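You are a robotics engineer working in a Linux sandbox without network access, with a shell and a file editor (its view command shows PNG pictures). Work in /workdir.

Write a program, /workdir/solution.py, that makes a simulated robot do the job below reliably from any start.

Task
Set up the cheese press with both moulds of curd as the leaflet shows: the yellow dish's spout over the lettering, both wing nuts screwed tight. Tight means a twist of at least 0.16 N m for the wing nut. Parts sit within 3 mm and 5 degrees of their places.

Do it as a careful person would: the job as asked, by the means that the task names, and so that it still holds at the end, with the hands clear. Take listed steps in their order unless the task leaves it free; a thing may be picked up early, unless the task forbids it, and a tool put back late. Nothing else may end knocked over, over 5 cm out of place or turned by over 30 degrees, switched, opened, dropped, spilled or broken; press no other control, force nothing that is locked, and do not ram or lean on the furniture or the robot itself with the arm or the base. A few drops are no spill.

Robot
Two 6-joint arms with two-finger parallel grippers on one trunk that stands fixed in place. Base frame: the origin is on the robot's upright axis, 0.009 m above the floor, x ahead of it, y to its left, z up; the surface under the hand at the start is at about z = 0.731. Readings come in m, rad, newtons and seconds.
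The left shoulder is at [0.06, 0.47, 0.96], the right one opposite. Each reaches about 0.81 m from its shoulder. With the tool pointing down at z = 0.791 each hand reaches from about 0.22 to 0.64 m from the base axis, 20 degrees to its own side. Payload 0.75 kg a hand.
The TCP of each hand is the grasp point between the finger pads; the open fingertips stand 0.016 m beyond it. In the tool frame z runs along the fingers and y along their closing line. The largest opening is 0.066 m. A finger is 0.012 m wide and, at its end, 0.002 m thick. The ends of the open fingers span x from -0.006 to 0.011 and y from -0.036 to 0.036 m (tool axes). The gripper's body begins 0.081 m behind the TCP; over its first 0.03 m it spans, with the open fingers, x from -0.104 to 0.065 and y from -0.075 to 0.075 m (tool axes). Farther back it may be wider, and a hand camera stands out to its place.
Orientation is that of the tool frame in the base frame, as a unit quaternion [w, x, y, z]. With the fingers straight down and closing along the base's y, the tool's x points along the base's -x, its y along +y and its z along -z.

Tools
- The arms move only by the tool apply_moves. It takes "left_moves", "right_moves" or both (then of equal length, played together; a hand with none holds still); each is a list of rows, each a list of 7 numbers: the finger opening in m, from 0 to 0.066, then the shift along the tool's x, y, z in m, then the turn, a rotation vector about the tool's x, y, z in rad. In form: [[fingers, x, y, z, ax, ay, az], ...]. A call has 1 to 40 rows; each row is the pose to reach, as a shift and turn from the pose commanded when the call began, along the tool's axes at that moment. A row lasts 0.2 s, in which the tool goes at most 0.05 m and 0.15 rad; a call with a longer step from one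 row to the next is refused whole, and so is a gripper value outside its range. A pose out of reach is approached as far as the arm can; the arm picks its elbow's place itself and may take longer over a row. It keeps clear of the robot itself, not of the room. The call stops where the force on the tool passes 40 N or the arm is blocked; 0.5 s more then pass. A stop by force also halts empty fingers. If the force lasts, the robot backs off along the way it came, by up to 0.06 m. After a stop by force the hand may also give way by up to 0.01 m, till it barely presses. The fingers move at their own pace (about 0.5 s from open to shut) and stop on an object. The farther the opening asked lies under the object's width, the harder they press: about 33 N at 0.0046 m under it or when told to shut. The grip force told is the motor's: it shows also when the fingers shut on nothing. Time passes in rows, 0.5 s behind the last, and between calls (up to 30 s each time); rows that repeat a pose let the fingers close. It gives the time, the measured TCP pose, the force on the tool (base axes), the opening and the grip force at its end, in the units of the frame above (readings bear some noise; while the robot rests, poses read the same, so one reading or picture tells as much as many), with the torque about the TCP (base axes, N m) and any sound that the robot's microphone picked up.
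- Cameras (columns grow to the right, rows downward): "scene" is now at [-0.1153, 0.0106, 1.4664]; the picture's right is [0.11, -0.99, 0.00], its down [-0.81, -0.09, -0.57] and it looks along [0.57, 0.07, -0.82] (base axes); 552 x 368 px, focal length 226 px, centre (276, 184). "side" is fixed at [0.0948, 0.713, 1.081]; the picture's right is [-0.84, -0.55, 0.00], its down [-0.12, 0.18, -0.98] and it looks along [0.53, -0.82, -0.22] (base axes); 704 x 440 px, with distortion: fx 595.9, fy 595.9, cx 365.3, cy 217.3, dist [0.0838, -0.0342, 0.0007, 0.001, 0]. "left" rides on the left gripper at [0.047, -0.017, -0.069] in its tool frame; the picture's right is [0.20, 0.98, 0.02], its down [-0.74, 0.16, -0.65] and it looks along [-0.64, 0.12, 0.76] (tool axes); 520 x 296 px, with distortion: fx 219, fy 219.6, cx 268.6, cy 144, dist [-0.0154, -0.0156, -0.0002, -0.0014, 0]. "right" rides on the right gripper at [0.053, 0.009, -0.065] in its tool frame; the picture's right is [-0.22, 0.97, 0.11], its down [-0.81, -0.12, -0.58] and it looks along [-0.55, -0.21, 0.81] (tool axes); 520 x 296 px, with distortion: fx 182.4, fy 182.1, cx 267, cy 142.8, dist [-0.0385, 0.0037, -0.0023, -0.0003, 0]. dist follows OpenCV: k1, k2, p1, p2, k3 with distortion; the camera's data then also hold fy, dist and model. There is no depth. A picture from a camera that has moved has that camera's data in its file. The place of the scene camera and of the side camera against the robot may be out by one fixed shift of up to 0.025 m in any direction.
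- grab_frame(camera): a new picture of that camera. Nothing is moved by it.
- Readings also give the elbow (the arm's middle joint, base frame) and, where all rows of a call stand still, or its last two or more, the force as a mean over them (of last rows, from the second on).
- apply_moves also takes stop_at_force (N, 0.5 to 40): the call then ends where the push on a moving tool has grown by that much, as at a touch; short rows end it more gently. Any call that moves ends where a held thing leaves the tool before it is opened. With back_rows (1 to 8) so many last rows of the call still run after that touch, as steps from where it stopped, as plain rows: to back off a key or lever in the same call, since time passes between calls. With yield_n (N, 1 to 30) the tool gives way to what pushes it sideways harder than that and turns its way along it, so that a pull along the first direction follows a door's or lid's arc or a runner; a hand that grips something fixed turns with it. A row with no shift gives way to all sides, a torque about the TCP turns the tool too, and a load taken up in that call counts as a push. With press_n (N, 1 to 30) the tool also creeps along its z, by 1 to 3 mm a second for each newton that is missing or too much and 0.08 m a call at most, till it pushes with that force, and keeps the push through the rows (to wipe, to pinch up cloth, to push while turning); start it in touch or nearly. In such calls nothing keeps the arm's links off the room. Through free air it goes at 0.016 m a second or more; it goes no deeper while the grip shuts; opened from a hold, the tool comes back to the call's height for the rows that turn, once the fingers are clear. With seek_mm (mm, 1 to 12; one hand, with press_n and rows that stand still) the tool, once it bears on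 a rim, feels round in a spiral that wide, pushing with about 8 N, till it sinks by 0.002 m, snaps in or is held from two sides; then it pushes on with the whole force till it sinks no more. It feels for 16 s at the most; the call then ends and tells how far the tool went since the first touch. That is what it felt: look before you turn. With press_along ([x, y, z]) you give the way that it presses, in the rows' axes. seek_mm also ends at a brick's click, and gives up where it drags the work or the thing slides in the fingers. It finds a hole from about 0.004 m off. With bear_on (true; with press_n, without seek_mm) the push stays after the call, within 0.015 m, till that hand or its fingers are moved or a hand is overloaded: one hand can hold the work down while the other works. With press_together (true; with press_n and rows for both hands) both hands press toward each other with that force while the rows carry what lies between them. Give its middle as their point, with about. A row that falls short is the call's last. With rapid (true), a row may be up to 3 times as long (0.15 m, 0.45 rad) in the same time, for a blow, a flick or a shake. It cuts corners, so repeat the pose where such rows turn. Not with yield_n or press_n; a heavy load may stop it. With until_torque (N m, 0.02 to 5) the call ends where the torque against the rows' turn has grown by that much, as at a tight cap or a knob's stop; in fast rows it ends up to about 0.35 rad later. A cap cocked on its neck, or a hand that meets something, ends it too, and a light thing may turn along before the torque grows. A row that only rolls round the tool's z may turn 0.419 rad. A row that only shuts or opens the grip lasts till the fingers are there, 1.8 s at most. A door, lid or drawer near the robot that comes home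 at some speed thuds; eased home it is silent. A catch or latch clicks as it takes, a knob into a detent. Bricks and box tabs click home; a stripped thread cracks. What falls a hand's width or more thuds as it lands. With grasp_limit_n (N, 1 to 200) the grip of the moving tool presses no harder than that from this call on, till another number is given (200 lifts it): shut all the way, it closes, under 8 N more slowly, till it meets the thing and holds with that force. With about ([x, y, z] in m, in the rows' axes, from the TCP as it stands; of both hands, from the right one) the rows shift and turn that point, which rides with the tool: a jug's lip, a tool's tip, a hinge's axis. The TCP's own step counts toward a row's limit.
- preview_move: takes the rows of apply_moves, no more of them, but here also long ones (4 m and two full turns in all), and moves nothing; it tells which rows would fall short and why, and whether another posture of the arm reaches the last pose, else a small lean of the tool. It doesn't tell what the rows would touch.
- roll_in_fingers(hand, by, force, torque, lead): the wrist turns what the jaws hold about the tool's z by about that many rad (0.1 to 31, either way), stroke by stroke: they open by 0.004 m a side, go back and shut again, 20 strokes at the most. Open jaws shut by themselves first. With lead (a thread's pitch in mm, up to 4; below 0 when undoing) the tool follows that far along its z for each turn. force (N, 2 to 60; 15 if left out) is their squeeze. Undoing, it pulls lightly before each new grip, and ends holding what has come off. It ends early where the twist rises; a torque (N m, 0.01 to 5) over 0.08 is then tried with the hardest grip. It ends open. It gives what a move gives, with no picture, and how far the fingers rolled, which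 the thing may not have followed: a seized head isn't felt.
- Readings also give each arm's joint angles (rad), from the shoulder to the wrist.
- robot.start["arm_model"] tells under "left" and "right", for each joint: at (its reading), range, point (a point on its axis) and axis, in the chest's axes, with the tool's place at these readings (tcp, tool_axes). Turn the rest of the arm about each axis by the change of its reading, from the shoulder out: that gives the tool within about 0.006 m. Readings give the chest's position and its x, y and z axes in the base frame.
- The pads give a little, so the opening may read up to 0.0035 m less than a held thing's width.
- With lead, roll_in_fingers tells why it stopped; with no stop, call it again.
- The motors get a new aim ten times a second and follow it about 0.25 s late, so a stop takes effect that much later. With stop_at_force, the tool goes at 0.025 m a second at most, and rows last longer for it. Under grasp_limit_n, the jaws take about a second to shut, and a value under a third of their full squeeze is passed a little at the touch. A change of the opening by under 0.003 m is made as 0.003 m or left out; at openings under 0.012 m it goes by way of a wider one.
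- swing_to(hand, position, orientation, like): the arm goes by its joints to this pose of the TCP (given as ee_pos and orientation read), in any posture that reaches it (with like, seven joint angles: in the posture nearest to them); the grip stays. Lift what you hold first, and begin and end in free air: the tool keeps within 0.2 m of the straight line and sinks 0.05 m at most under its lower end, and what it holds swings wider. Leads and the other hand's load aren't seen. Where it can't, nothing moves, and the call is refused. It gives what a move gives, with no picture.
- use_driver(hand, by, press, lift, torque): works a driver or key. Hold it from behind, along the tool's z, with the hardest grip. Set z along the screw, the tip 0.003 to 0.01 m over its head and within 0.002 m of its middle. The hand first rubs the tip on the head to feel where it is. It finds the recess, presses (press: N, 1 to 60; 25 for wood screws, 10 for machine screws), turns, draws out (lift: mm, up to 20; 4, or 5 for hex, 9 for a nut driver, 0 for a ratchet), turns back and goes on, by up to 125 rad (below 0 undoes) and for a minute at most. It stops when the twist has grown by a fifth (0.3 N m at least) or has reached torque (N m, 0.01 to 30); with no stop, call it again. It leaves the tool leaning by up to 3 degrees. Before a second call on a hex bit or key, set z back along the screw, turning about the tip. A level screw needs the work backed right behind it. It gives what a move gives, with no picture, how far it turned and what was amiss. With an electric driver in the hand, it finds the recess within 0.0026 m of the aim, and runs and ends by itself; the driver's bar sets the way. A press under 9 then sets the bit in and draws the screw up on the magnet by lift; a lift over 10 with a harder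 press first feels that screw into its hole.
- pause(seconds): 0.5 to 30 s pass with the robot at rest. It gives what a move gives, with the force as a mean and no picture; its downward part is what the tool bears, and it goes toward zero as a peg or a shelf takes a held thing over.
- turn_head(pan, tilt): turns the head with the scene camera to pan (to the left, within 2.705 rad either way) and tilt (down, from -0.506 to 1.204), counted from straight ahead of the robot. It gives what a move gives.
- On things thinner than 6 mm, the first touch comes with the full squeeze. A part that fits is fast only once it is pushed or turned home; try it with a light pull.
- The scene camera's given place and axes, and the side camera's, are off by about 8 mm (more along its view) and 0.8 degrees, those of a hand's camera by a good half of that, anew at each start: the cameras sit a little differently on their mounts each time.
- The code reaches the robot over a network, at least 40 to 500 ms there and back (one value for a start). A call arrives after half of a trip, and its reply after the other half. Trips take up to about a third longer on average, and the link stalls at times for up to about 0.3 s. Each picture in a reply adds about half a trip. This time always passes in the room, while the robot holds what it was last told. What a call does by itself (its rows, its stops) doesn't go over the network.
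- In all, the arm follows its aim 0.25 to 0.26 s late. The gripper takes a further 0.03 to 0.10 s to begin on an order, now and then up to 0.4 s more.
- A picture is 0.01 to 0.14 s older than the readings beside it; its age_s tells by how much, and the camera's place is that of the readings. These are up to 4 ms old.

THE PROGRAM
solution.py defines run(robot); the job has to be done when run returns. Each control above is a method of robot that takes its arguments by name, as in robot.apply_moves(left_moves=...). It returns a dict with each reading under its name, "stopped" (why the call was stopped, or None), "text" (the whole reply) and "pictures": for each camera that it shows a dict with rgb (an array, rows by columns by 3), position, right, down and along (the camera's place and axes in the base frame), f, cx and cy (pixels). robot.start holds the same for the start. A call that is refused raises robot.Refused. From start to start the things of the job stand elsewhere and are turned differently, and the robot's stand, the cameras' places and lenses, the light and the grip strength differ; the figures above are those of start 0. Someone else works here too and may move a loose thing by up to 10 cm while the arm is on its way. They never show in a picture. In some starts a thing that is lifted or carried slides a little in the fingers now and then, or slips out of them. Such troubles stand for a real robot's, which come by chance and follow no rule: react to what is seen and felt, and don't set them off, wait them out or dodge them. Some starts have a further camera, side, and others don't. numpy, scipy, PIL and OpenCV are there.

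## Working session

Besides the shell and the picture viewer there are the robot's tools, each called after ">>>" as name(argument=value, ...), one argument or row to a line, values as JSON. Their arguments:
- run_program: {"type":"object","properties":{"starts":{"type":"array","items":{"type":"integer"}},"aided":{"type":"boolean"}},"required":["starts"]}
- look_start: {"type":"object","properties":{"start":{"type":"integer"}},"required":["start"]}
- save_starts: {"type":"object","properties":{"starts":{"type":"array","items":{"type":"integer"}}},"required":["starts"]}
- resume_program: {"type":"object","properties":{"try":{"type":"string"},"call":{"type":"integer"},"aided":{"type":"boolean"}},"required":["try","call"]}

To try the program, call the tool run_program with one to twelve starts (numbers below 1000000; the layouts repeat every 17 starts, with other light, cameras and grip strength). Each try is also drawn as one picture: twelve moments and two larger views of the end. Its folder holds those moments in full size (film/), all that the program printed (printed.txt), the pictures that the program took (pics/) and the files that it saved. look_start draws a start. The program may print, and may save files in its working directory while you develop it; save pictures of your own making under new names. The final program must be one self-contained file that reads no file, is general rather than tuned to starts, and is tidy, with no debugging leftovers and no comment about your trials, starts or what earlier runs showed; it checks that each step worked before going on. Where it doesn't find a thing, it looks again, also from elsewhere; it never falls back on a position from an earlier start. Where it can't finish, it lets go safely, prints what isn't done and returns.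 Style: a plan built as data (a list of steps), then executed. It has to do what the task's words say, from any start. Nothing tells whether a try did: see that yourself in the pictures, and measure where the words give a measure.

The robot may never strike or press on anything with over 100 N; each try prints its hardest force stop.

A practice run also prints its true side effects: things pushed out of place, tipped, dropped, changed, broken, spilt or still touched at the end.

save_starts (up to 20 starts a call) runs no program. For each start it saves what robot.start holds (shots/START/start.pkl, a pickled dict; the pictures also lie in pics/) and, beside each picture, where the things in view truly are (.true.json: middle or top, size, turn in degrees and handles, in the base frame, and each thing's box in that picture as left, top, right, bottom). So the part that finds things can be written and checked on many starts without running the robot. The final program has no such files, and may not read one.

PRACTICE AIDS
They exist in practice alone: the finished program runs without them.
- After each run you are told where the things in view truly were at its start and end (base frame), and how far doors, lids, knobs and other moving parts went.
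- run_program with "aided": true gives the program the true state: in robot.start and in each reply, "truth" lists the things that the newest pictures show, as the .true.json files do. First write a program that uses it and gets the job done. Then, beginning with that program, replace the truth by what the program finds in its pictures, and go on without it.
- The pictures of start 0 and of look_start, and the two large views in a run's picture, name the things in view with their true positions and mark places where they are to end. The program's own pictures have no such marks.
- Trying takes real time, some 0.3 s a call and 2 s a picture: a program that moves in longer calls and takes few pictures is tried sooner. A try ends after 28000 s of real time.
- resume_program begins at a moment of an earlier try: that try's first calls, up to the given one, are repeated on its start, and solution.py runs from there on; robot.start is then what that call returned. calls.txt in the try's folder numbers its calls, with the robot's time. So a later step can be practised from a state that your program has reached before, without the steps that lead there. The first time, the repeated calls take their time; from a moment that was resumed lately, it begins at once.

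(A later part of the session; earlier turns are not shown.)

View /workdir/tmp/m.png

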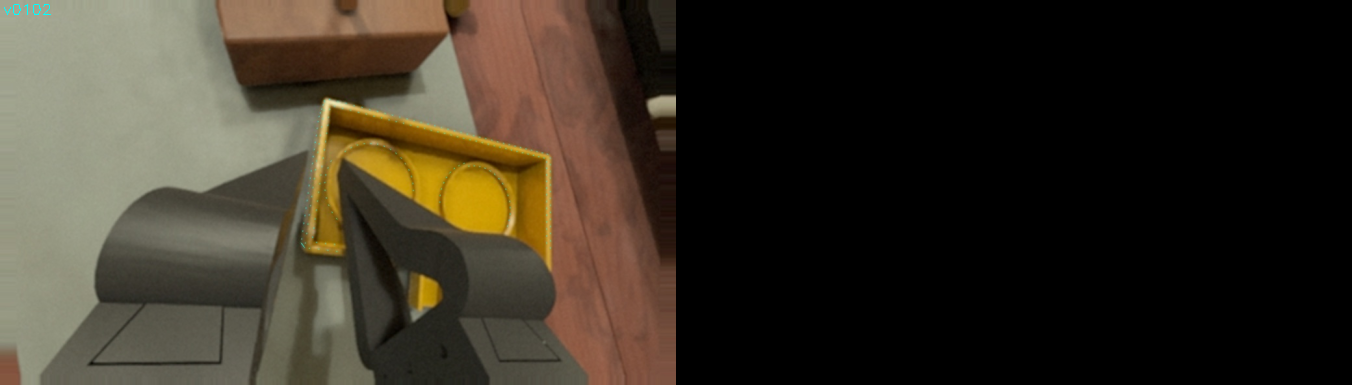

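```bash
cd /workdir && ls && wc -l src/*
```

```text
build.py
exp
pics
runs
shots
solution.py
src
start0
tmp
  224 src/00_geometry.py
  232 src/10_shapes.py
  295 src/20_vision.py
  288 src/30_scene.py
  146 src/40_arm.py
  243 src/45_planning.py
  134 src/50_eyes.py
  238 src/60_handling.py
   90 src/62_searching.py
  125 src/65_screwing.py
   90 src/70_job.py
 2105 total
```

```bash
cd /workdir && cat src/00* src/10* src/20*
```

```text
"""Set up the cheese press: dish, two moulds, two followers, beam, two wing nuts.

The robot photographs the table, fits edge models of the parts to the pictures and
calibrates both arms against them. Then it builds the plan as a list of steps and
executes it, looking before each grasp and checking the outcome of each step.
Poses are 4 x 4 matrices in the base frame; lengths are in metres unless marked MM.
"""
from collections import Counter
from contextlib import suppress
from copy import copy
from dataclasses import dataclass
from functools import cached_property
from itertools import product

import cv2
import numpy as np
from scipy.ndimage import uniform_filter1d
from scipy.spatial.distance import cdist
from scipy.spatial.transform import Rotation

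MM = 1e-3
DEG = np.pi / 180
UP = np.array([0.0, 0.0, 1.0])


class Setback(Exception):
    """Something did not work out; the step may be tried again."""


class Stopped(Setback):
    """The robot ended a move early."""


# ------------------------------------------------------------------ geometry

def rot(vector):
    return cv2.Rodrigues(np.array(vector, float))[0]


def rotvec(R):
    return Rotation.from_matrix(R).as_rotvec()


def rx(angle):
    return rot([angle, 0, 0])


def ry(angle):
    return rot([0, angle, 0])


def rz(angle):
    return rot([0, 0, angle])


def norm(vectors):
    return np.linalg.norm(vectors, axis=-1)


def unit(vector):
    return np.asarray(vector, float) / max(norm(vector), 1e-12)


def wrap(angle, period=2 * np.pi):
    return (angle + period / 2) % period - period / 2


def pose(R=None, at=(0, 0, 0)):
    T = np.eye(4)
    if R is not None:
        T[:3, :3] = R
    T[:3, 3] = at
    return T


def inv(T):
    return pose(T[:3, :3].T, -T[:3, :3].T @ T[:3, 3])


def apply(T, points):
    return np.asarray(points) @ T[:3, :3].T + T[:3, 3]


def shifted(T, shift):
    return pose(T[:3, :3], T[:3, 3] + shift)


def turned(T, R, pivot):
    return pose(R, pivot - R @ pivot) @ T


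def twist(start, end):
    """Shift and rotation vector, in base axes, that take one pose to another."""
    return np.r_[end[:3, 3] - start[:3, 3], rotvec(end[:3, :3] @ start[:3, :3].T)]


def twisted(T, change):
    return pose(rot(change[3:]) @ T[:3, :3], T[:3, 3] + change[:3])


def line(start, end, shift, turn):
    """Even steps from one pose to another, none longer than this shift and turn."""
    change = twist(start, end)
    count = int(max(norm(change[:3]) / shift, norm(change[3:]) / turn)) + 1
    return [twisted(start, change * (index + 1) / count) for index in range(count)]


def heading(T):
    return np.arctan2(T[1, 0], T[0, 0])


def tilt(T):
    return np.arccos(np.clip(T[2, 2], -1, 1))


def righted(T):
    """The rotation of a pose after the least turn that stands its z upright."""
    return rot(unit(np.cross(T[:3, 2], UP)) * tilt(T)) @ T[:3, :3]


# ---------------------------------------------------------------- kinematics

SIDES = {"left": 1.0, "right": -1.0}
UPPER_ARM = np.array([0.06, 0.0, 0.3])
FOREARM, HAND = 0.3, 0.1998
JOINT_LOW = np.array([-2.0, -1.0, 0.36, -2.4, 0.2, -3.0])
JOINT_HIGH = np.array([2.0, 1.2, 2.8, 2.4, 2.17, 3.0])
FINGERS_DOWN = ry(np.pi)
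OPEN = 0.066


def leeway(q):
    """How far joint readings stay from the limits of their use; negative if beyond."""
    return np.nan_to_num(np.minimum(q - JOINT_LOW, JOINT_HIGH - q).min(-1), nan=-1)


class Linkage:
    """One arm's kinematics, as its motors read it and as it truly stands.

    The errors are six joint offsets, the shift (3) and tilt (2) of the shoulder,
    and the shift (3) and turn (3) of the fingers against the wrist.
    """

    SPREAD = np.r_[0.03, 0.03, 0.03, 0.06, 0.05, 0.06, [0.004] * 3, [0.005] * 2,
                   [0.001] * 3, [0.006] * 3]
    size = len(SPREAD)

    def __init__(self, side):
        self.shoulder = np.array([0.06, 0.47 * SIDES[side], 0.96])
        self.signs = np.array([-SIDES[side], 1, 1, -SIDES[side], 1, -SIDES[side]])
        self.errors = np.zeros(self.size)

    def nudge(self, change):
        self.errors = self.errors + change

    def chain(self, q):
        """Joint axes, a point on each of them, and the tool's pose."""
        waist = rz(q[0])
        elbow = self.shoulder + waist @ ry(q[1]) @ UPPER_ARM
        forearm = waist @ ry(q[1] + q[2]) @ rz(q[3])
        wrist = elbow + FOREARM * forearm[:, 2]
        tool = forearm @ ry(q[4]) @ rz(q[5])
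        axes = np.array([UP, waist[:, 1], waist[:, 1], forearm[:, 2], forearm[:, 1], tool[:, 2]])
        points = np.array([self.shoulder, self.shoulder, elbow, wrist, wrist, wrist])
        return axes, points, pose(tool, wrist + HAND * tool[:, 2])

    def read_pose(self, q):
        return self.chain(q)[2]

    def seat(self):
        leaning = turned(np.eye(4), rot([*self.errors[9:11], 0]), self.shoulder)
        return shifted(leaning, self.errors[6:9])

    def flange(self):
        return pose(rot(self.errors[14:]), self.errors[11:14])

    def true_pose(self, q, reading=None):
        """The tool's pose; the pose reading, if given, refines the coarser joint readings."""
        T = self.seat() @ self.read_pose(q + self.errors[:6])
        if reading is not None:
            T = T @ inv(self.read_pose(q)) @ reading
        return T @ self.flange()

    def sensitivity(self, q, point):
        """How a frame that rides on the tool at this point moves with each error."""
        axes, points, tool = self.chain(q + self.errors[:6])

        def turns(axes, pivots):
            return np.c_[np.cross(axes, point - pivots), axes]

        def slides(axes):
            return np.c_[axes, 0 * axes]

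        return np.vstack([turns(axes, points), slides(np.eye(3)),
                          turns(np.eye(3)[:2], self.shoulder), slides(tool[:3, :3].T),
                          turns(tool[:3, :3].T, tool[:3, 3])]).T

    def solve(self, T):
        """Joint readings that truly put the tool at each pose; NaN where none reach it."""
        T = inv(self.seat()) @ T @ inv(self.flange())
        x, y, z = (T[..., :3, 3] - HAND * T[..., :3, 2] - self.shoulder).T
        reach, upper = np.sqrt(x * x + y * y + z * z), norm(UPPER_ARM)
        cosine = (reach ** 2 - upper ** 2 - FOREARM ** 2) / (2 * upper * FOREARM)
        elbow = np.arccos(np.where(np.abs(cosine) < 1, cosine, np.nan))
        pitch = np.arccos(z / reach) - np.arcsin(FOREARM * np.sin(elbow) / reach)
        waist, bend = np.arctan2(y, x), np.arctan2(UPPER_ARM[0], UPPER_ARM[2])
        ahead, left, up = (T[..., row, :3].T for row in range(3))
        ahead, left = (np.cos(waist) * ahead + np.sin(waist) * left,
                       np.cos(waist) * left - np.sin(waist) * ahead)
        ahead, up = (np.cos(pitch + elbow) * ahead - np.sin(pitch + elbow) * up,
                     np.cos(pitch + elbow) * up + np.sin(pitch + elbow) * ahead)
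        q = [waist, pitch - bend, elbow + bend, np.arctan2(left[2], ahead[2]),
             np.arccos(np.clip(up[2], -1, 1)), np.arctan2(up[1], -up[0])]
        return np.array(q).T - self.errors[:6]

    def bearing(self, point):
        return np.arctan2(point[1] - self.shoulder[1], point[0] - self.shoulder[0])

    def reaching(self, point, lean=0.0, roll=0.0, aside=0.0):
        """Tool pose at a point, leaning outward and aside, and rolled about itself."""
        return pose(rz(self.bearing(point)) @ ry(-lean) @ rx(aside) @ rz(roll) @ FINGERS_DOWN,
                    point)


# -------------------------------------------------------------------- shapes

class Shape:
    """A part at full size: solids that hide and collide, and edges that show in pictures.

    The builder methods take millimetres.
    """

    def __init__(self, spacing):
        self.spacing = spacing
        self.points, self.tangents = np.zeros((0, 3)), np.zeros((0, 3))
        self.flanks = np.zeros((0, 6))
        self.solids = []

    def add_edge(self, points, tangents):
        self.points = np.vstack([self.points, points * MM])
        self.tangents = np.vstack([self.tangents, tangents * MM])

    def steps(self, length, least=1):
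        count = max(least, round(length / self.spacing))
        return (np.arange(count) + 0.5) / count

    def lines(self, *corners):
        corners = np.array(corners, float)
        for start, end in zip(corners, corners[1:]):
            t = self.steps(norm(end - start))[:, None]
            self.add_edge(start + t * (end - start), np.ones_like(t) * (end - start) / len(t))
        return self

    def frame(self, x, y, z):
        return self.lines((-x, -y, z), (x, -y, z), (x, y, z), (-x, y, z), (-x, -y, z))

    def circle(self, x, z, radius):
        a = 2 * np.pi * self.steps(2 * np.pi * radius, 12)
        self.add_edge(np.c_[x + radius * np.cos(a), radius * np.sin(a), z + 0 * a],
                      np.c_[-np.sin(a), np.cos(a), 0 * a] * 2 * np.pi * radius / len(a))
        return self

    def flank(self, x, low, high, radius, top_radius=None):
        """The two outlines of an upright cylinder, which depend on where it is seen from."""
        t = self.steps(high - low, 3)
        radii = radius + t * ((top_radius or radius) - radius)
        rows = np.c_[x + 0 * t, 0 * t, low + t * (high - low), radii, (high - low) / len(t) + 0 * t]
        for side in (-1, 1):
            self.flanks = np.vstack([self.flanks, np.c_[rows * MM, side + 0 * t]])
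        return self

    def block(self, low, high, hollow=False, round_=False):
        low, high = np.array(low) * MM, np.array(high) * MM
        self.solids.append(((low + high) / 2, (high - low) / 2, hollow, round_))
        return self

    def rod(self, x, low, high, radius, hollow=False):
        return self.block((x - radius, -radius, low), (x + radius, radius, high), hollow, True)

    def brick(self, x, y, low, high):
        for corner in ((-x, -y), (x, -y), (x, y), (-x, y)):
            self.lines((*corner, low), (*corner, high))
        return self.block((-x, -y, low), (x, y, high)).frame(x, y, low).frame(x, y, high)

    @cached_property
    def radius(self):
        return norm(self.points).max()

    @cached_property
    def foot(self):
        return self.points[self.points[:, 2] < 3 * MM] * (1, 1, 0)

    def edges(self, eye):
        centre, radius, step, side = self.flanks[:, :3], *self.flanks[:, 3:].T
        toward = eye[:2] - centre[:, :2]
        outside = norm(toward) > radius
        a = (np.arctan2(toward[:, 1], toward[:, 0])
             + side * np.arccos(radius / np.maximum(norm(toward), radius)))
        points = centre + radius[:, None] * np.c_[np.cos(a), np.sin(a), 0 * a]
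        return (np.vstack([self.points, points]),
                np.vstack([self.tangents, np.outer(step * outside, UP)]))

    def thickness(self, eye, points):
        """Length of solid on each line of sight."""
        rays = points - eye + 1e-12
        flat = (rays[:, :2] ** 2).sum(1)
        total = np.zeros(len(points))
        for centre, half, hollow, round_ in self.solids:
            origin = eye - centre
            ends = (-half - origin) / rays, (half - origin) / rays
            enter, leave = np.minimum(*ends).max(1), np.maximum(*ends).min(1)
            if round_:
                middle = -rays[:, :2] @ origin[:2] / flat
                chord = middle ** 2 - (origin[:2] @ origin[:2] - half[0] ** 2) / flat
                chord = np.sqrt(np.maximum(chord, 0))
                enter, leave = np.maximum(enter, middle - chord), np.minimum(leave, middle + chord)
            inside = np.maximum(np.minimum(leave, 1) - np.maximum(enter, 0), 0)
            total += -inside if hollow else inside
        return total * norm(rays)

    def distance(self, points):
        """Signed distance of points from the solid."""
        total = np.full(len(points), np.inf)
        for centre, half, hollow, round_ in self.solids:
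            gaps = np.abs(points - centre) - half
            if round_:
                gaps = np.c_[norm(points[:, :2] - centre[:2]) - half[0], gaps[:, 2]]
            if hollow:
                gaps[:, -1] = centre[2] - half[2] - points[:, 2]
            distance = norm(np.maximum(gaps, 0)) + np.minimum(gaps.max(1), 0)
            total = np.maximum(total, -distance) if hollow else np.minimum(total, distance)
        return total


BOARD = (450, 149.6, 12)
DECK, RAIL_TOP, STUD_X, STUD_TOP = 35, 38.5, 108.1, 174
DISH_FLOOR, RING_TOP, RING_X = 6, 9, 42.5
CURD_TOP, MOULD_TOP, FOLLOWER_TOP, BEAM_TOP, HUB_TOP = 49.6, 69.9, 50, 19.5, 10.8


def base_shape():
    shape = Shape(5).brick(129.6, 64.4, 3.1, 33.8)
    for x in (-STUD_X, STUD_X):
        shape.rod(x, 33.8, STUD_TOP, 3.8).flank(x, 42, STUD_TOP - 3, 3.8)
        shape.circle(x, STUD_TOP, 3.1).circle(x, 39.3, 7.2)
    return shape


def dish_shape():
    shape = Shape(5).brick(84.7, 42.4, 0, 22.8).frame(81.3, 38.9, 22.8)
    shape.block((-81.3, -38.9, DISH_FLOOR), (81.3, 38.9, 22.8), hollow=True)
    for side in (-1, 1):
        for radius, hollow in ((33.2, False), (30.2, True)):
            shape.rod(side * RING_X, DISH_FLOOR, RING_TOP, radius, hollow)
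            shape.circle(side * RING_X, DISH_FLOOR, radius)
        shape.lines((side * 11, -72, 16.4), (side * 11, -43, 16.4))
    return shape.block((-11, -72, 4), (11, -42.4, 16.4)).lines((-11, -72, 6.8), (11, -72, 6.8))


def mould_shape():
    shape = Shape(5).rod(0, 0, 69, 28.9).rod(0, CURD_TOP, 69, 27.4, hollow=True)
    shape.circle(0, 0, 28.6).flank(0, 0, 67, 28.95).circle(0, CURD_TOP, 26.6)
    return shape.circle(0, MOULD_TOP, 29.9).circle(0, 69.2, 27.4)


def follower_shape():
    shape = Shape(4).rod(0, 0, 12.8, 25.7).rod(0, 12.8, FOLLOWER_TOP, 12.6)
    shape.circle(0, 1.9, 25.7).circle(0, 12.8, 25.7).flank(0, 2, 12.8, 25.7).circle(0, 18.1, 12.8)
    return shape.circle(0, FOLLOWER_TOP, 12.1).flank(0, 18, FOLLOWER_TOP, 12.7)


def beam_shape():
    shape = Shape(4).brick(128, 15.8, 0, BEAM_TOP)
    for x in (-STUD_X, STUD_X):
        shape.rod(x, 0, BEAM_TOP, 4.85, hollow=True).circle(x, BEAM_TOP, 4.85)
    return shape


def nut_shape():
    shape = Shape(2.5).rod(0, 0, 4, 9.4).rod(0, 4, HUB_TOP, 8.8).rod(0, 0, HUB_TOP, 3.8, True)
    shape.circle(0, 0, 9.8).circle(0, HUB_TOP, 8.8).circle(0, HUB_TOP, 3.8)
    wing = ((10.6, 1), (24.7, 11.4), (25.8, 18), (23.7, 23.4), (16, 23.4), (8, 11.6))
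    for side in (-1, 1):
        for x, z in ((12, 9), (16.5, 13), (21, 18)):
            shape.block((side * x - 4, -1.6, z - 5), (side * x + 4, 1.6, z + 5))
        for y in (-1.6, 1.6):
            shape.lines(*[(side * x, y, z) for x, z in wing])
    return shape.flank(0, 0, HUB_TOP, 9.8, 8.8)


SHAPES = {
    "board": Shape(10).block(-np.array(BOARD), (*BOARD[:2], 0)).frame(*BOARD[:2], 0),
    "base": base_shape(), "dish": dish_shape(), "mould": mould_shape(),
    "follower": follower_shape(), "beam": beam_shape(), "nut": nut_shape(),
    "leaflet": Shape(10).block((-210, -152, -170), (210, 152, 0)).frame(210, 152, 0),
    "finger": Shape(3).lines((8.2, 2.4, 16), (15.5, 18, -20))
                      .lines((8.2, 0, 16), (-1.4, 0, 16), (-21.4, 5.4, -40)),
< truncated lines 398-424 >
..., T):
        self.T = T

    @property
    def at(self):
        return self.T[:3, 3]

    def nudge(self, change):
        self.T = twisted(self.T, change)


class Part(Body):
    def __init__(self, kind, T, gauge):
        super().__init__(T)
        self.kind, self.shape, self.gauge = kind, SHAPES[kind], gauge

    def posed(self, T):
        return Part(self.kind, T, self.gauge)

    def local(self, points):
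        return apply(inv(self.T), points) / self.gauge.scale

    def world(self, points):
        return apply(self.T, np.asarray(points) * self.gauge.scale)

    def distance(self, points):
        return self.shape.distance(self.local(points)) * self.gauge.scale

    def spot(self, x, y, z):
        """The point at these millimetres of the shape."""
        return self.world(np.array([x, y, z]) * MM)


# -------------------------------------------------------------------- vision

SHADE = 0.88    # share of a pure change of brightness that is put down to shadow
COARSE = (10, 7, 5, 3.5, 2.5, 1.5, 1)
MEDIUM = (4, 2.8, 2, 1.4, 1, 0.7)
FINE = (2, 1.4, 1, 0.7, 0.6)
CUBE = np.array(list(product((-1, 1), repeat=3)))
DRUM = np.array([rz(angle * DEG) @ (1, 0, z) for angle in range(0, 360, 30) for z in (-1, 1)])


def camera_pose(picture):
    axes = np.array([picture["right"], picture["down"], picture["along"]]).T
    return pose(Rotation.from_matrix(axes).as_matrix(), picture["position"])


def edge_field(image):
    """Per pixel the doubled direction of the colour edge; its length nears 1 on a clear edge."""
    image = cv2.GaussianBlur(image, (0, 0), 0.7)
    mean = cv2.blur(image, (5, 5)) + 6
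    level = norm(mean)
    dx, dy = (cv2.Scharr(image, -1, *order) / 32 for order in ((1, 0), (0, 1)))
    lx, ly = (dx * mean).sum(2) / level, (dy * mean).sum(2) / level
    xx, yy = (dx * dx).sum(2) - SHADE * lx * lx, (dy * dy).sum(2) - SHADE * ly * ly
    xy = (dx * dy).sum(2) - SHADE * lx * ly
    return np.dstack([xx - yy, 2 * xy]) / (xx + yy + (1.0 + 0.007 * level) ** 2)[..., None]


def doubled(tangents):
    """What edge_field gives for edges with these unit tangents."""
    x, y = tangents[..., 0], tangents[..., 1]
    return np.stack([y * y - x * x, -2 * x * y], -1)


class View(Body):
    """An undistorted picture with its camera's pose."""

    def __init__(self, picture):
        super().__init__(camera_pose(picture))
        self.f = picture["f"]
        self.centre = np.array([picture["cx"], picture["cy"]]) - 0.5
        self.image = np.asarray(picture["rgb"], np.float32)
        self.clear = np.zeros(self.image.shape[:2], np.uint8)
        self.clear[2:-2, 2:-2] = 1
        if picture.get("dist") is not None:
            ideal = np.array([[self.f, 0, self.centre[0]], [0, self.f, self.centre[1]], [0, 0, 1]])
            real = ideal.copy()
            real[1, 1] = picture.get("fy", self.f)
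            maps = cv2.initUndistortRectifyMap(real, np.array(picture["dist"], float), None, ideal,
                                               self.clear.shape[::-1], cv2.CV_32FC1)
            self.image = cv2.remap(self.image, *maps, cv2.INTER_CUBIC,
                                   borderMode=cv2.BORDER_REPLICATE).clip(0, 255)
            self.clear &= cv2.remap(self.clear, *maps, cv2.INTER_NEAREST)
            self.clear[np.gradient(maps[0], axis=1) < 0.45] = 0

    @cached_property
    def field(self):
        return edge_field(self.image)

    def project(self, points):
        local = apply(inv(self.T), points)
        return self.centre + self.f * local[..., :2] / np.maximum(local[..., 2:], 1e-4), local

    def sees(self, pixels):
        limit = np.array(self.clear.shape[::-1]) - 1
        index = np.clip(pixels + 0.5, 0, limit).astype(int)
        return self.clear[index[..., 1], index[..., 0]] > 0

    def sample(self, pixels, layer=None):
        return cv2.remap(self.image if layer is None else layer,
                         pixels.clip(-1e4, 1e4).astype(np.float32), None, cv2.INTER_LINEAR,
                         borderMode=cv2.BORDER_REPLICATE)

    def hide_hull(self, points):
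        pixels, local = self.project(points)
        if local[:, 2].min() > 0.003:
            hull = cv2.convexHull(pixels.round().astype(np.int32))
            cv2.fillConvexPoly(self.clear, hull, 0)
            cv2.polylines(self.clear, [hull], True, 0, 5)

    def hide_balls(self, balls):
        for pixel, local, radius in zip(*self.project(balls[:, :3]), balls[:, 3]):
            if local[2] > 0.05 and np.abs(pixel).max() < 900:
                size = self.f * radius / local[2] + 2
                cv2.circle(self.clear, tuple(pixel.round().astype(int).tolist()), int(size), 0, -1)

    def moved(self, T):
        view = copy(self)
        view.T, view.clear = T, self.clear.copy()
        return view

    def without(self, parts):
        """A copy in which these parts are hidden; of the board, only its edges."""
        view = self.moved(self.T)
        for part in parts:
            if part.kind == "board":
                rim = part.world(part.shape.points - 4 * MM * UP)
                view.hide_balls(np.insert(rim, 3, 6 * MM, axis=1))
                continue
            for centre, half, _, round_ in part.shape.solids:
                view.hide_hull(part.world(centre + half * (DRUM if round_ else CUBE)))
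        return view

    def outline(self, part, blockers=()):
        """The part's edge samples in sight: shape points, pixels, tangents and weights."""
        points, tangents = part.shape.edges(part.local(self.at))
        world = part.world(points)
        pixels, local = self.project(world)
        seen = np.flatnonzero(self.sees(pixels) & (local[:, 2] > 0.02))
        for other in dict.fromkeys([part, *blockers]):
            if len(seen) and other.kind != "board":
                solid = other.shape.thickness(other.local(self.at), other.local(world[seen]))
                seen = seen[solid < 0.8 * MM]
        ahead = self.project(part.world(points[seen] + 0.01 * tangents[seen]))[0] - pixels[seen]
        length = norm(ahead) + 1e-12
        return points[seen], pixels[seen], ahead / length[:, None], np.minimum(25 * length, 1.5)

    def slopes(self, local, normals):
        """How points, given in the camera's axes, move along normals as they shift in the room."""
        slope = np.c_[normals, -(normals * local[:, :2]).sum(1) / local[:, 2]]
        return slope * self.f / local[:, 2:] @ self.T[:3, :3].T

    def information(self, part, blockers, pivot):
        """How tightly the edges in sight fix the part's shift and its turn about a pivot."""
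        points, _, tangents, weights = self.outline(part, blockers)
        world = part.world(points)
        slope = self.slopes(self.project(world)[1], tangents[:, ::-1] * [-1, 1])
        slope = np.c_[slope, np.cross(world - pivot, slope)]
        return slope.T * weights @ slope

    def edges_near(self, pixels, tangents, reach):
        """Normals, and offsets and strengths of the clearest edges along each of them."""
        normals = tangents[:, ::-1] * [-1, 1]
        steps = np.arange(-reach - 2.0, reach + 2.5)
        across = pixels[:, None] + steps[:, None] * normals[:, None]
        profile = sum(self.sample(across + k * tangents[:, None]) for k in (-1.3, 0, 1.3)) / 3
        slope = (profile[:, 2:] - profile[:, :-2]) / 2
        mean = uniform_filter1d(profile, 5, axis=1)[:, 1:-1] + 6
        level = norm(mean)
        change = (slope ** 2).sum(2) - SHADE * ((slope * mean).sum(2) / level) ** 2
        change = np.sqrt(np.maximum(change, 0))
        before, here, after = change[:, :-2], change[:, 1:-1], change[:, 2:]
        peak = (here >= before) & (here > after)
        bow = np.minimum(before - 2 * here + after, -1e-6)
        offsets = steps[2:-2] + np.where(peak, 0.5 * (before - after) / bow, 0)
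        strength = peak * here / (1.2 + 0.008 * level[:, 1:-1])
        strength = np.minimum(strength ** 3 / (1 + strength ** 2), 6)
        best = np.argsort(-strength, axis=1)[:, :4]
        return normals, np.take_along_axis(offsets, best, 1), np.take_along_axis(strength, best, 1)


def likeness(views, parts, blockers=()):
    """How well the pictures show parts at their poses: about 0 if absent, over 0.4 if there."""
    total = weight = 0.0
    for view, part in product(views, parts):
        _, pixels, tangents, weights = view.outline(part, blockers)
        if len(pixels):
            found = view.sample(pixels[None], view.field)[0]
            total += weights @ (found * doubled(tangents)).sum(1)
            weight += weights.sum()
    return total / (weight + 2)


def spread(shift, turn):
    return np.r_[np.ones(3) * shift, np.ones(3) * turn]


def anchor(body, slack, T=None, axes=None):
    """A tie that keeps a body near a pose, its present one unless given."""
    T = body.T if T is None else T
    scale = np.kron(np.eye(2), np.eye(3) if axes is None else axes.T) / slack[:, None]
    return lambda: (scale @ twist(body.T, T), {body: scale})


def bond(part, support, slack):
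    """A tie that keeps a part near the pose that it now has on its support."""
    relative, scale = inv(support.T) @ part.T, np.diag(1 / slack)

    def tie():
        goal, riding = support.T @ relative, np.eye(6)
        riding[:3, 3:] = np.cross(goal[:3, 3] - support.at, np.eye(3))
        return scale @ twist(part.T, goal), {part: scale, support: -scale @ riding}

    return tie


def edge_tie(view, part, blockers, blur):
    """A tie that draws the part's outline to the edges found near it in the picture."""
    points, pixels, tangents, weights = view.outline(part, blockers)
    if len(points) < 3:
        return None
    normals, offsets, strengths = view.edges_near(pixels, tangents, np.ceil(2.5 * blur))

    def tie():
        world = part.world(points)
        now, local = view.project(world)
        misses = offsets - ((now - pixels) * normals).sum(1)[:, None]
        pulls = strengths * np.exp(-0.5 * (misses / blur) ** 2)
        pull = pulls.sum(1) + 1e-9
        trust = np.sqrt(weights * pull / (pull + 0.5)) / (1.5 * blur)
        slope = trust[:, None] * view.slopes(local, normals)
        return trust * (pulls * misses).sum(1) / pull, {
            part: np.c_[slope, np.cross(world - part.at, slope)],
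            view: -np.c_[slope, np.cross(world - view.at, slope)],
            part.gauge: (slope * (world - part.at)).sum(1)[:, None] / part.gauge.scale}

    return tie


def adjust(views, parts, ties, blurs, blockers=()):
    """Fit the parts to the pictures, moving only what the ties name.

    A tie gives a weighted miss and its slopes by each unknown. Returns the
    covariance of each unknown.
    """
    spans, size = {}, 0
    for unknown in dict.fromkeys(unknown for tie in ties for unknown in tie()[1]):
        spans[unknown] = np.arange(size, size + unknown.size)
        size += unknown.size
    for blur in blurs:
        seen = [edge_tie(view, part, blockers, blur) for view in views for part in parts]
        for _ in range(3):
            normal, pull = np.zeros((size, size)), np.zeros(size)
            for tie in filter(None, [*ties, *seen]):
                miss, slopes = tie()
                free = [unknown for unknown in slopes if unknown in spans]
                if free:
                    index = np.concatenate([spans[unknown] for unknown in free])
                    slope = np.hstack([slopes[unknown] for unknown in free])
                    normal[np.ix_(index, index)] += slope.T @ slope
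                    pull[index] += slope.T @ miss
            change = np.linalg.solve(normal, pull)
            for unknown, index in spans.items():
                unknown.nudge(change[index])
    covariance = np.linalg.inv(normal)
    return {unknown: covariance[np.ix_(index, index)] for unknown, index in spans.items()}


class Sweep:
    """Looks for shapes in an area by laying the pictures flat on planes over the floor."""

    LAYER = 6 * MM

    def __init__(self, views, area, floor, cell):
        self.views, self.cell, self.fields = views, cell, {}
        grid = np.dstack(np.meshgrid(*(np.arange(low, high, cell) for low, high in area)))
        self.ground = np.dstack([grid, floor(grid)])

    def field(self, layer):
        """The edges on which the pictures agree at one height."""
        if layer not in self.fields:
            plane = self.ground + UP * layer * self.LAYER
            total, cover = np.zeros_like(plane[..., :2]), 0.3
            for view in self.views:
                pixels, local = view.project(plane)
                sharpness = view.f * self.cell * (view.at[2] - plane[..., 2]) / (local ** 2).sum(2)
                weight = (view.sees(pixels) * (local[..., 2] > 0.02) * sharpness.clip(0, 1))
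                if weight.any():
                    total += weight[..., None] * edge_field(view.sample(pixels))
                    cover = cover + weight[..., None]
            self.fields[layer] = cv2.GaussianBlur((total / cover).astype(np.float32), (0, 0), 0.9)
        return self.fields[layer]

    def scores(self, part):
        """How well the part, as seen from above, matches at each place."""
        eye = part.local(UP)
        points, tangents = part.shape.edges(eye)
        tangents = (tangents @ part.T[:3, :3].T)[:, :2]
        lengths = norm(tangents) * (part.shape.thickness(eye, points) < MM)
        marks = doubled(tangents / (norm(tangents)[:, None] + 1e-9)) * lengths[:, None]
        x, y, layers = (part.world(points) / [self.cell, self.cell, self.LAYER]).round().T.astype(int)
        border, total = max(np.abs(x).max(), np.abs(y).max()), 0
        for layer in np.unique(layers[lengths > MM / 2]):
            template = np.zeros((2 * border + 1, 2 * border + 1, 2), np.float32)
            np.add.at(template, (y + border, x + border), marks * (layers == layer)[:, None])
            padded = cv2.copyMakeBorder(self.field(layer), *[border] * 4, cv2.BORDER_CONSTANT)
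            total = total + cv2.matchTemplate(padded, template, cv2.TM_CCORR)
        return total / lengths.sum()

    def best(self, parts, count):
        """Of parts posed over the origin, copies at the likeliest places, best first."""
        scores = np.array([self.scores(part) for part in parts])
        best, which = scores.max(0), scores.argmax(0)
        ridge = 0
        for angle in np.arange(0, np.pi, 4 * DEG):
            step = (rz(angle)[:2, 0] * 0.03 / self.cell).round().astype(int)
            ridge = np.maximum(ridge, np.minimum(np.roll(best, step, (0, 1)),
                                                 np.roll(best, -step, (0, 1))))
        best -= 0.8 * ridge
        for _ in range(count):
            row, column = np.unravel_index(best.argmax(), best.shape)
            cv2.circle(best, (int(column), int(row)), round(0.02 / self.cell), -1.0, -1)
            part = parts[which[row, column]]
            yield part.posed(shifted(part.T, self.ground[row, column]))
```

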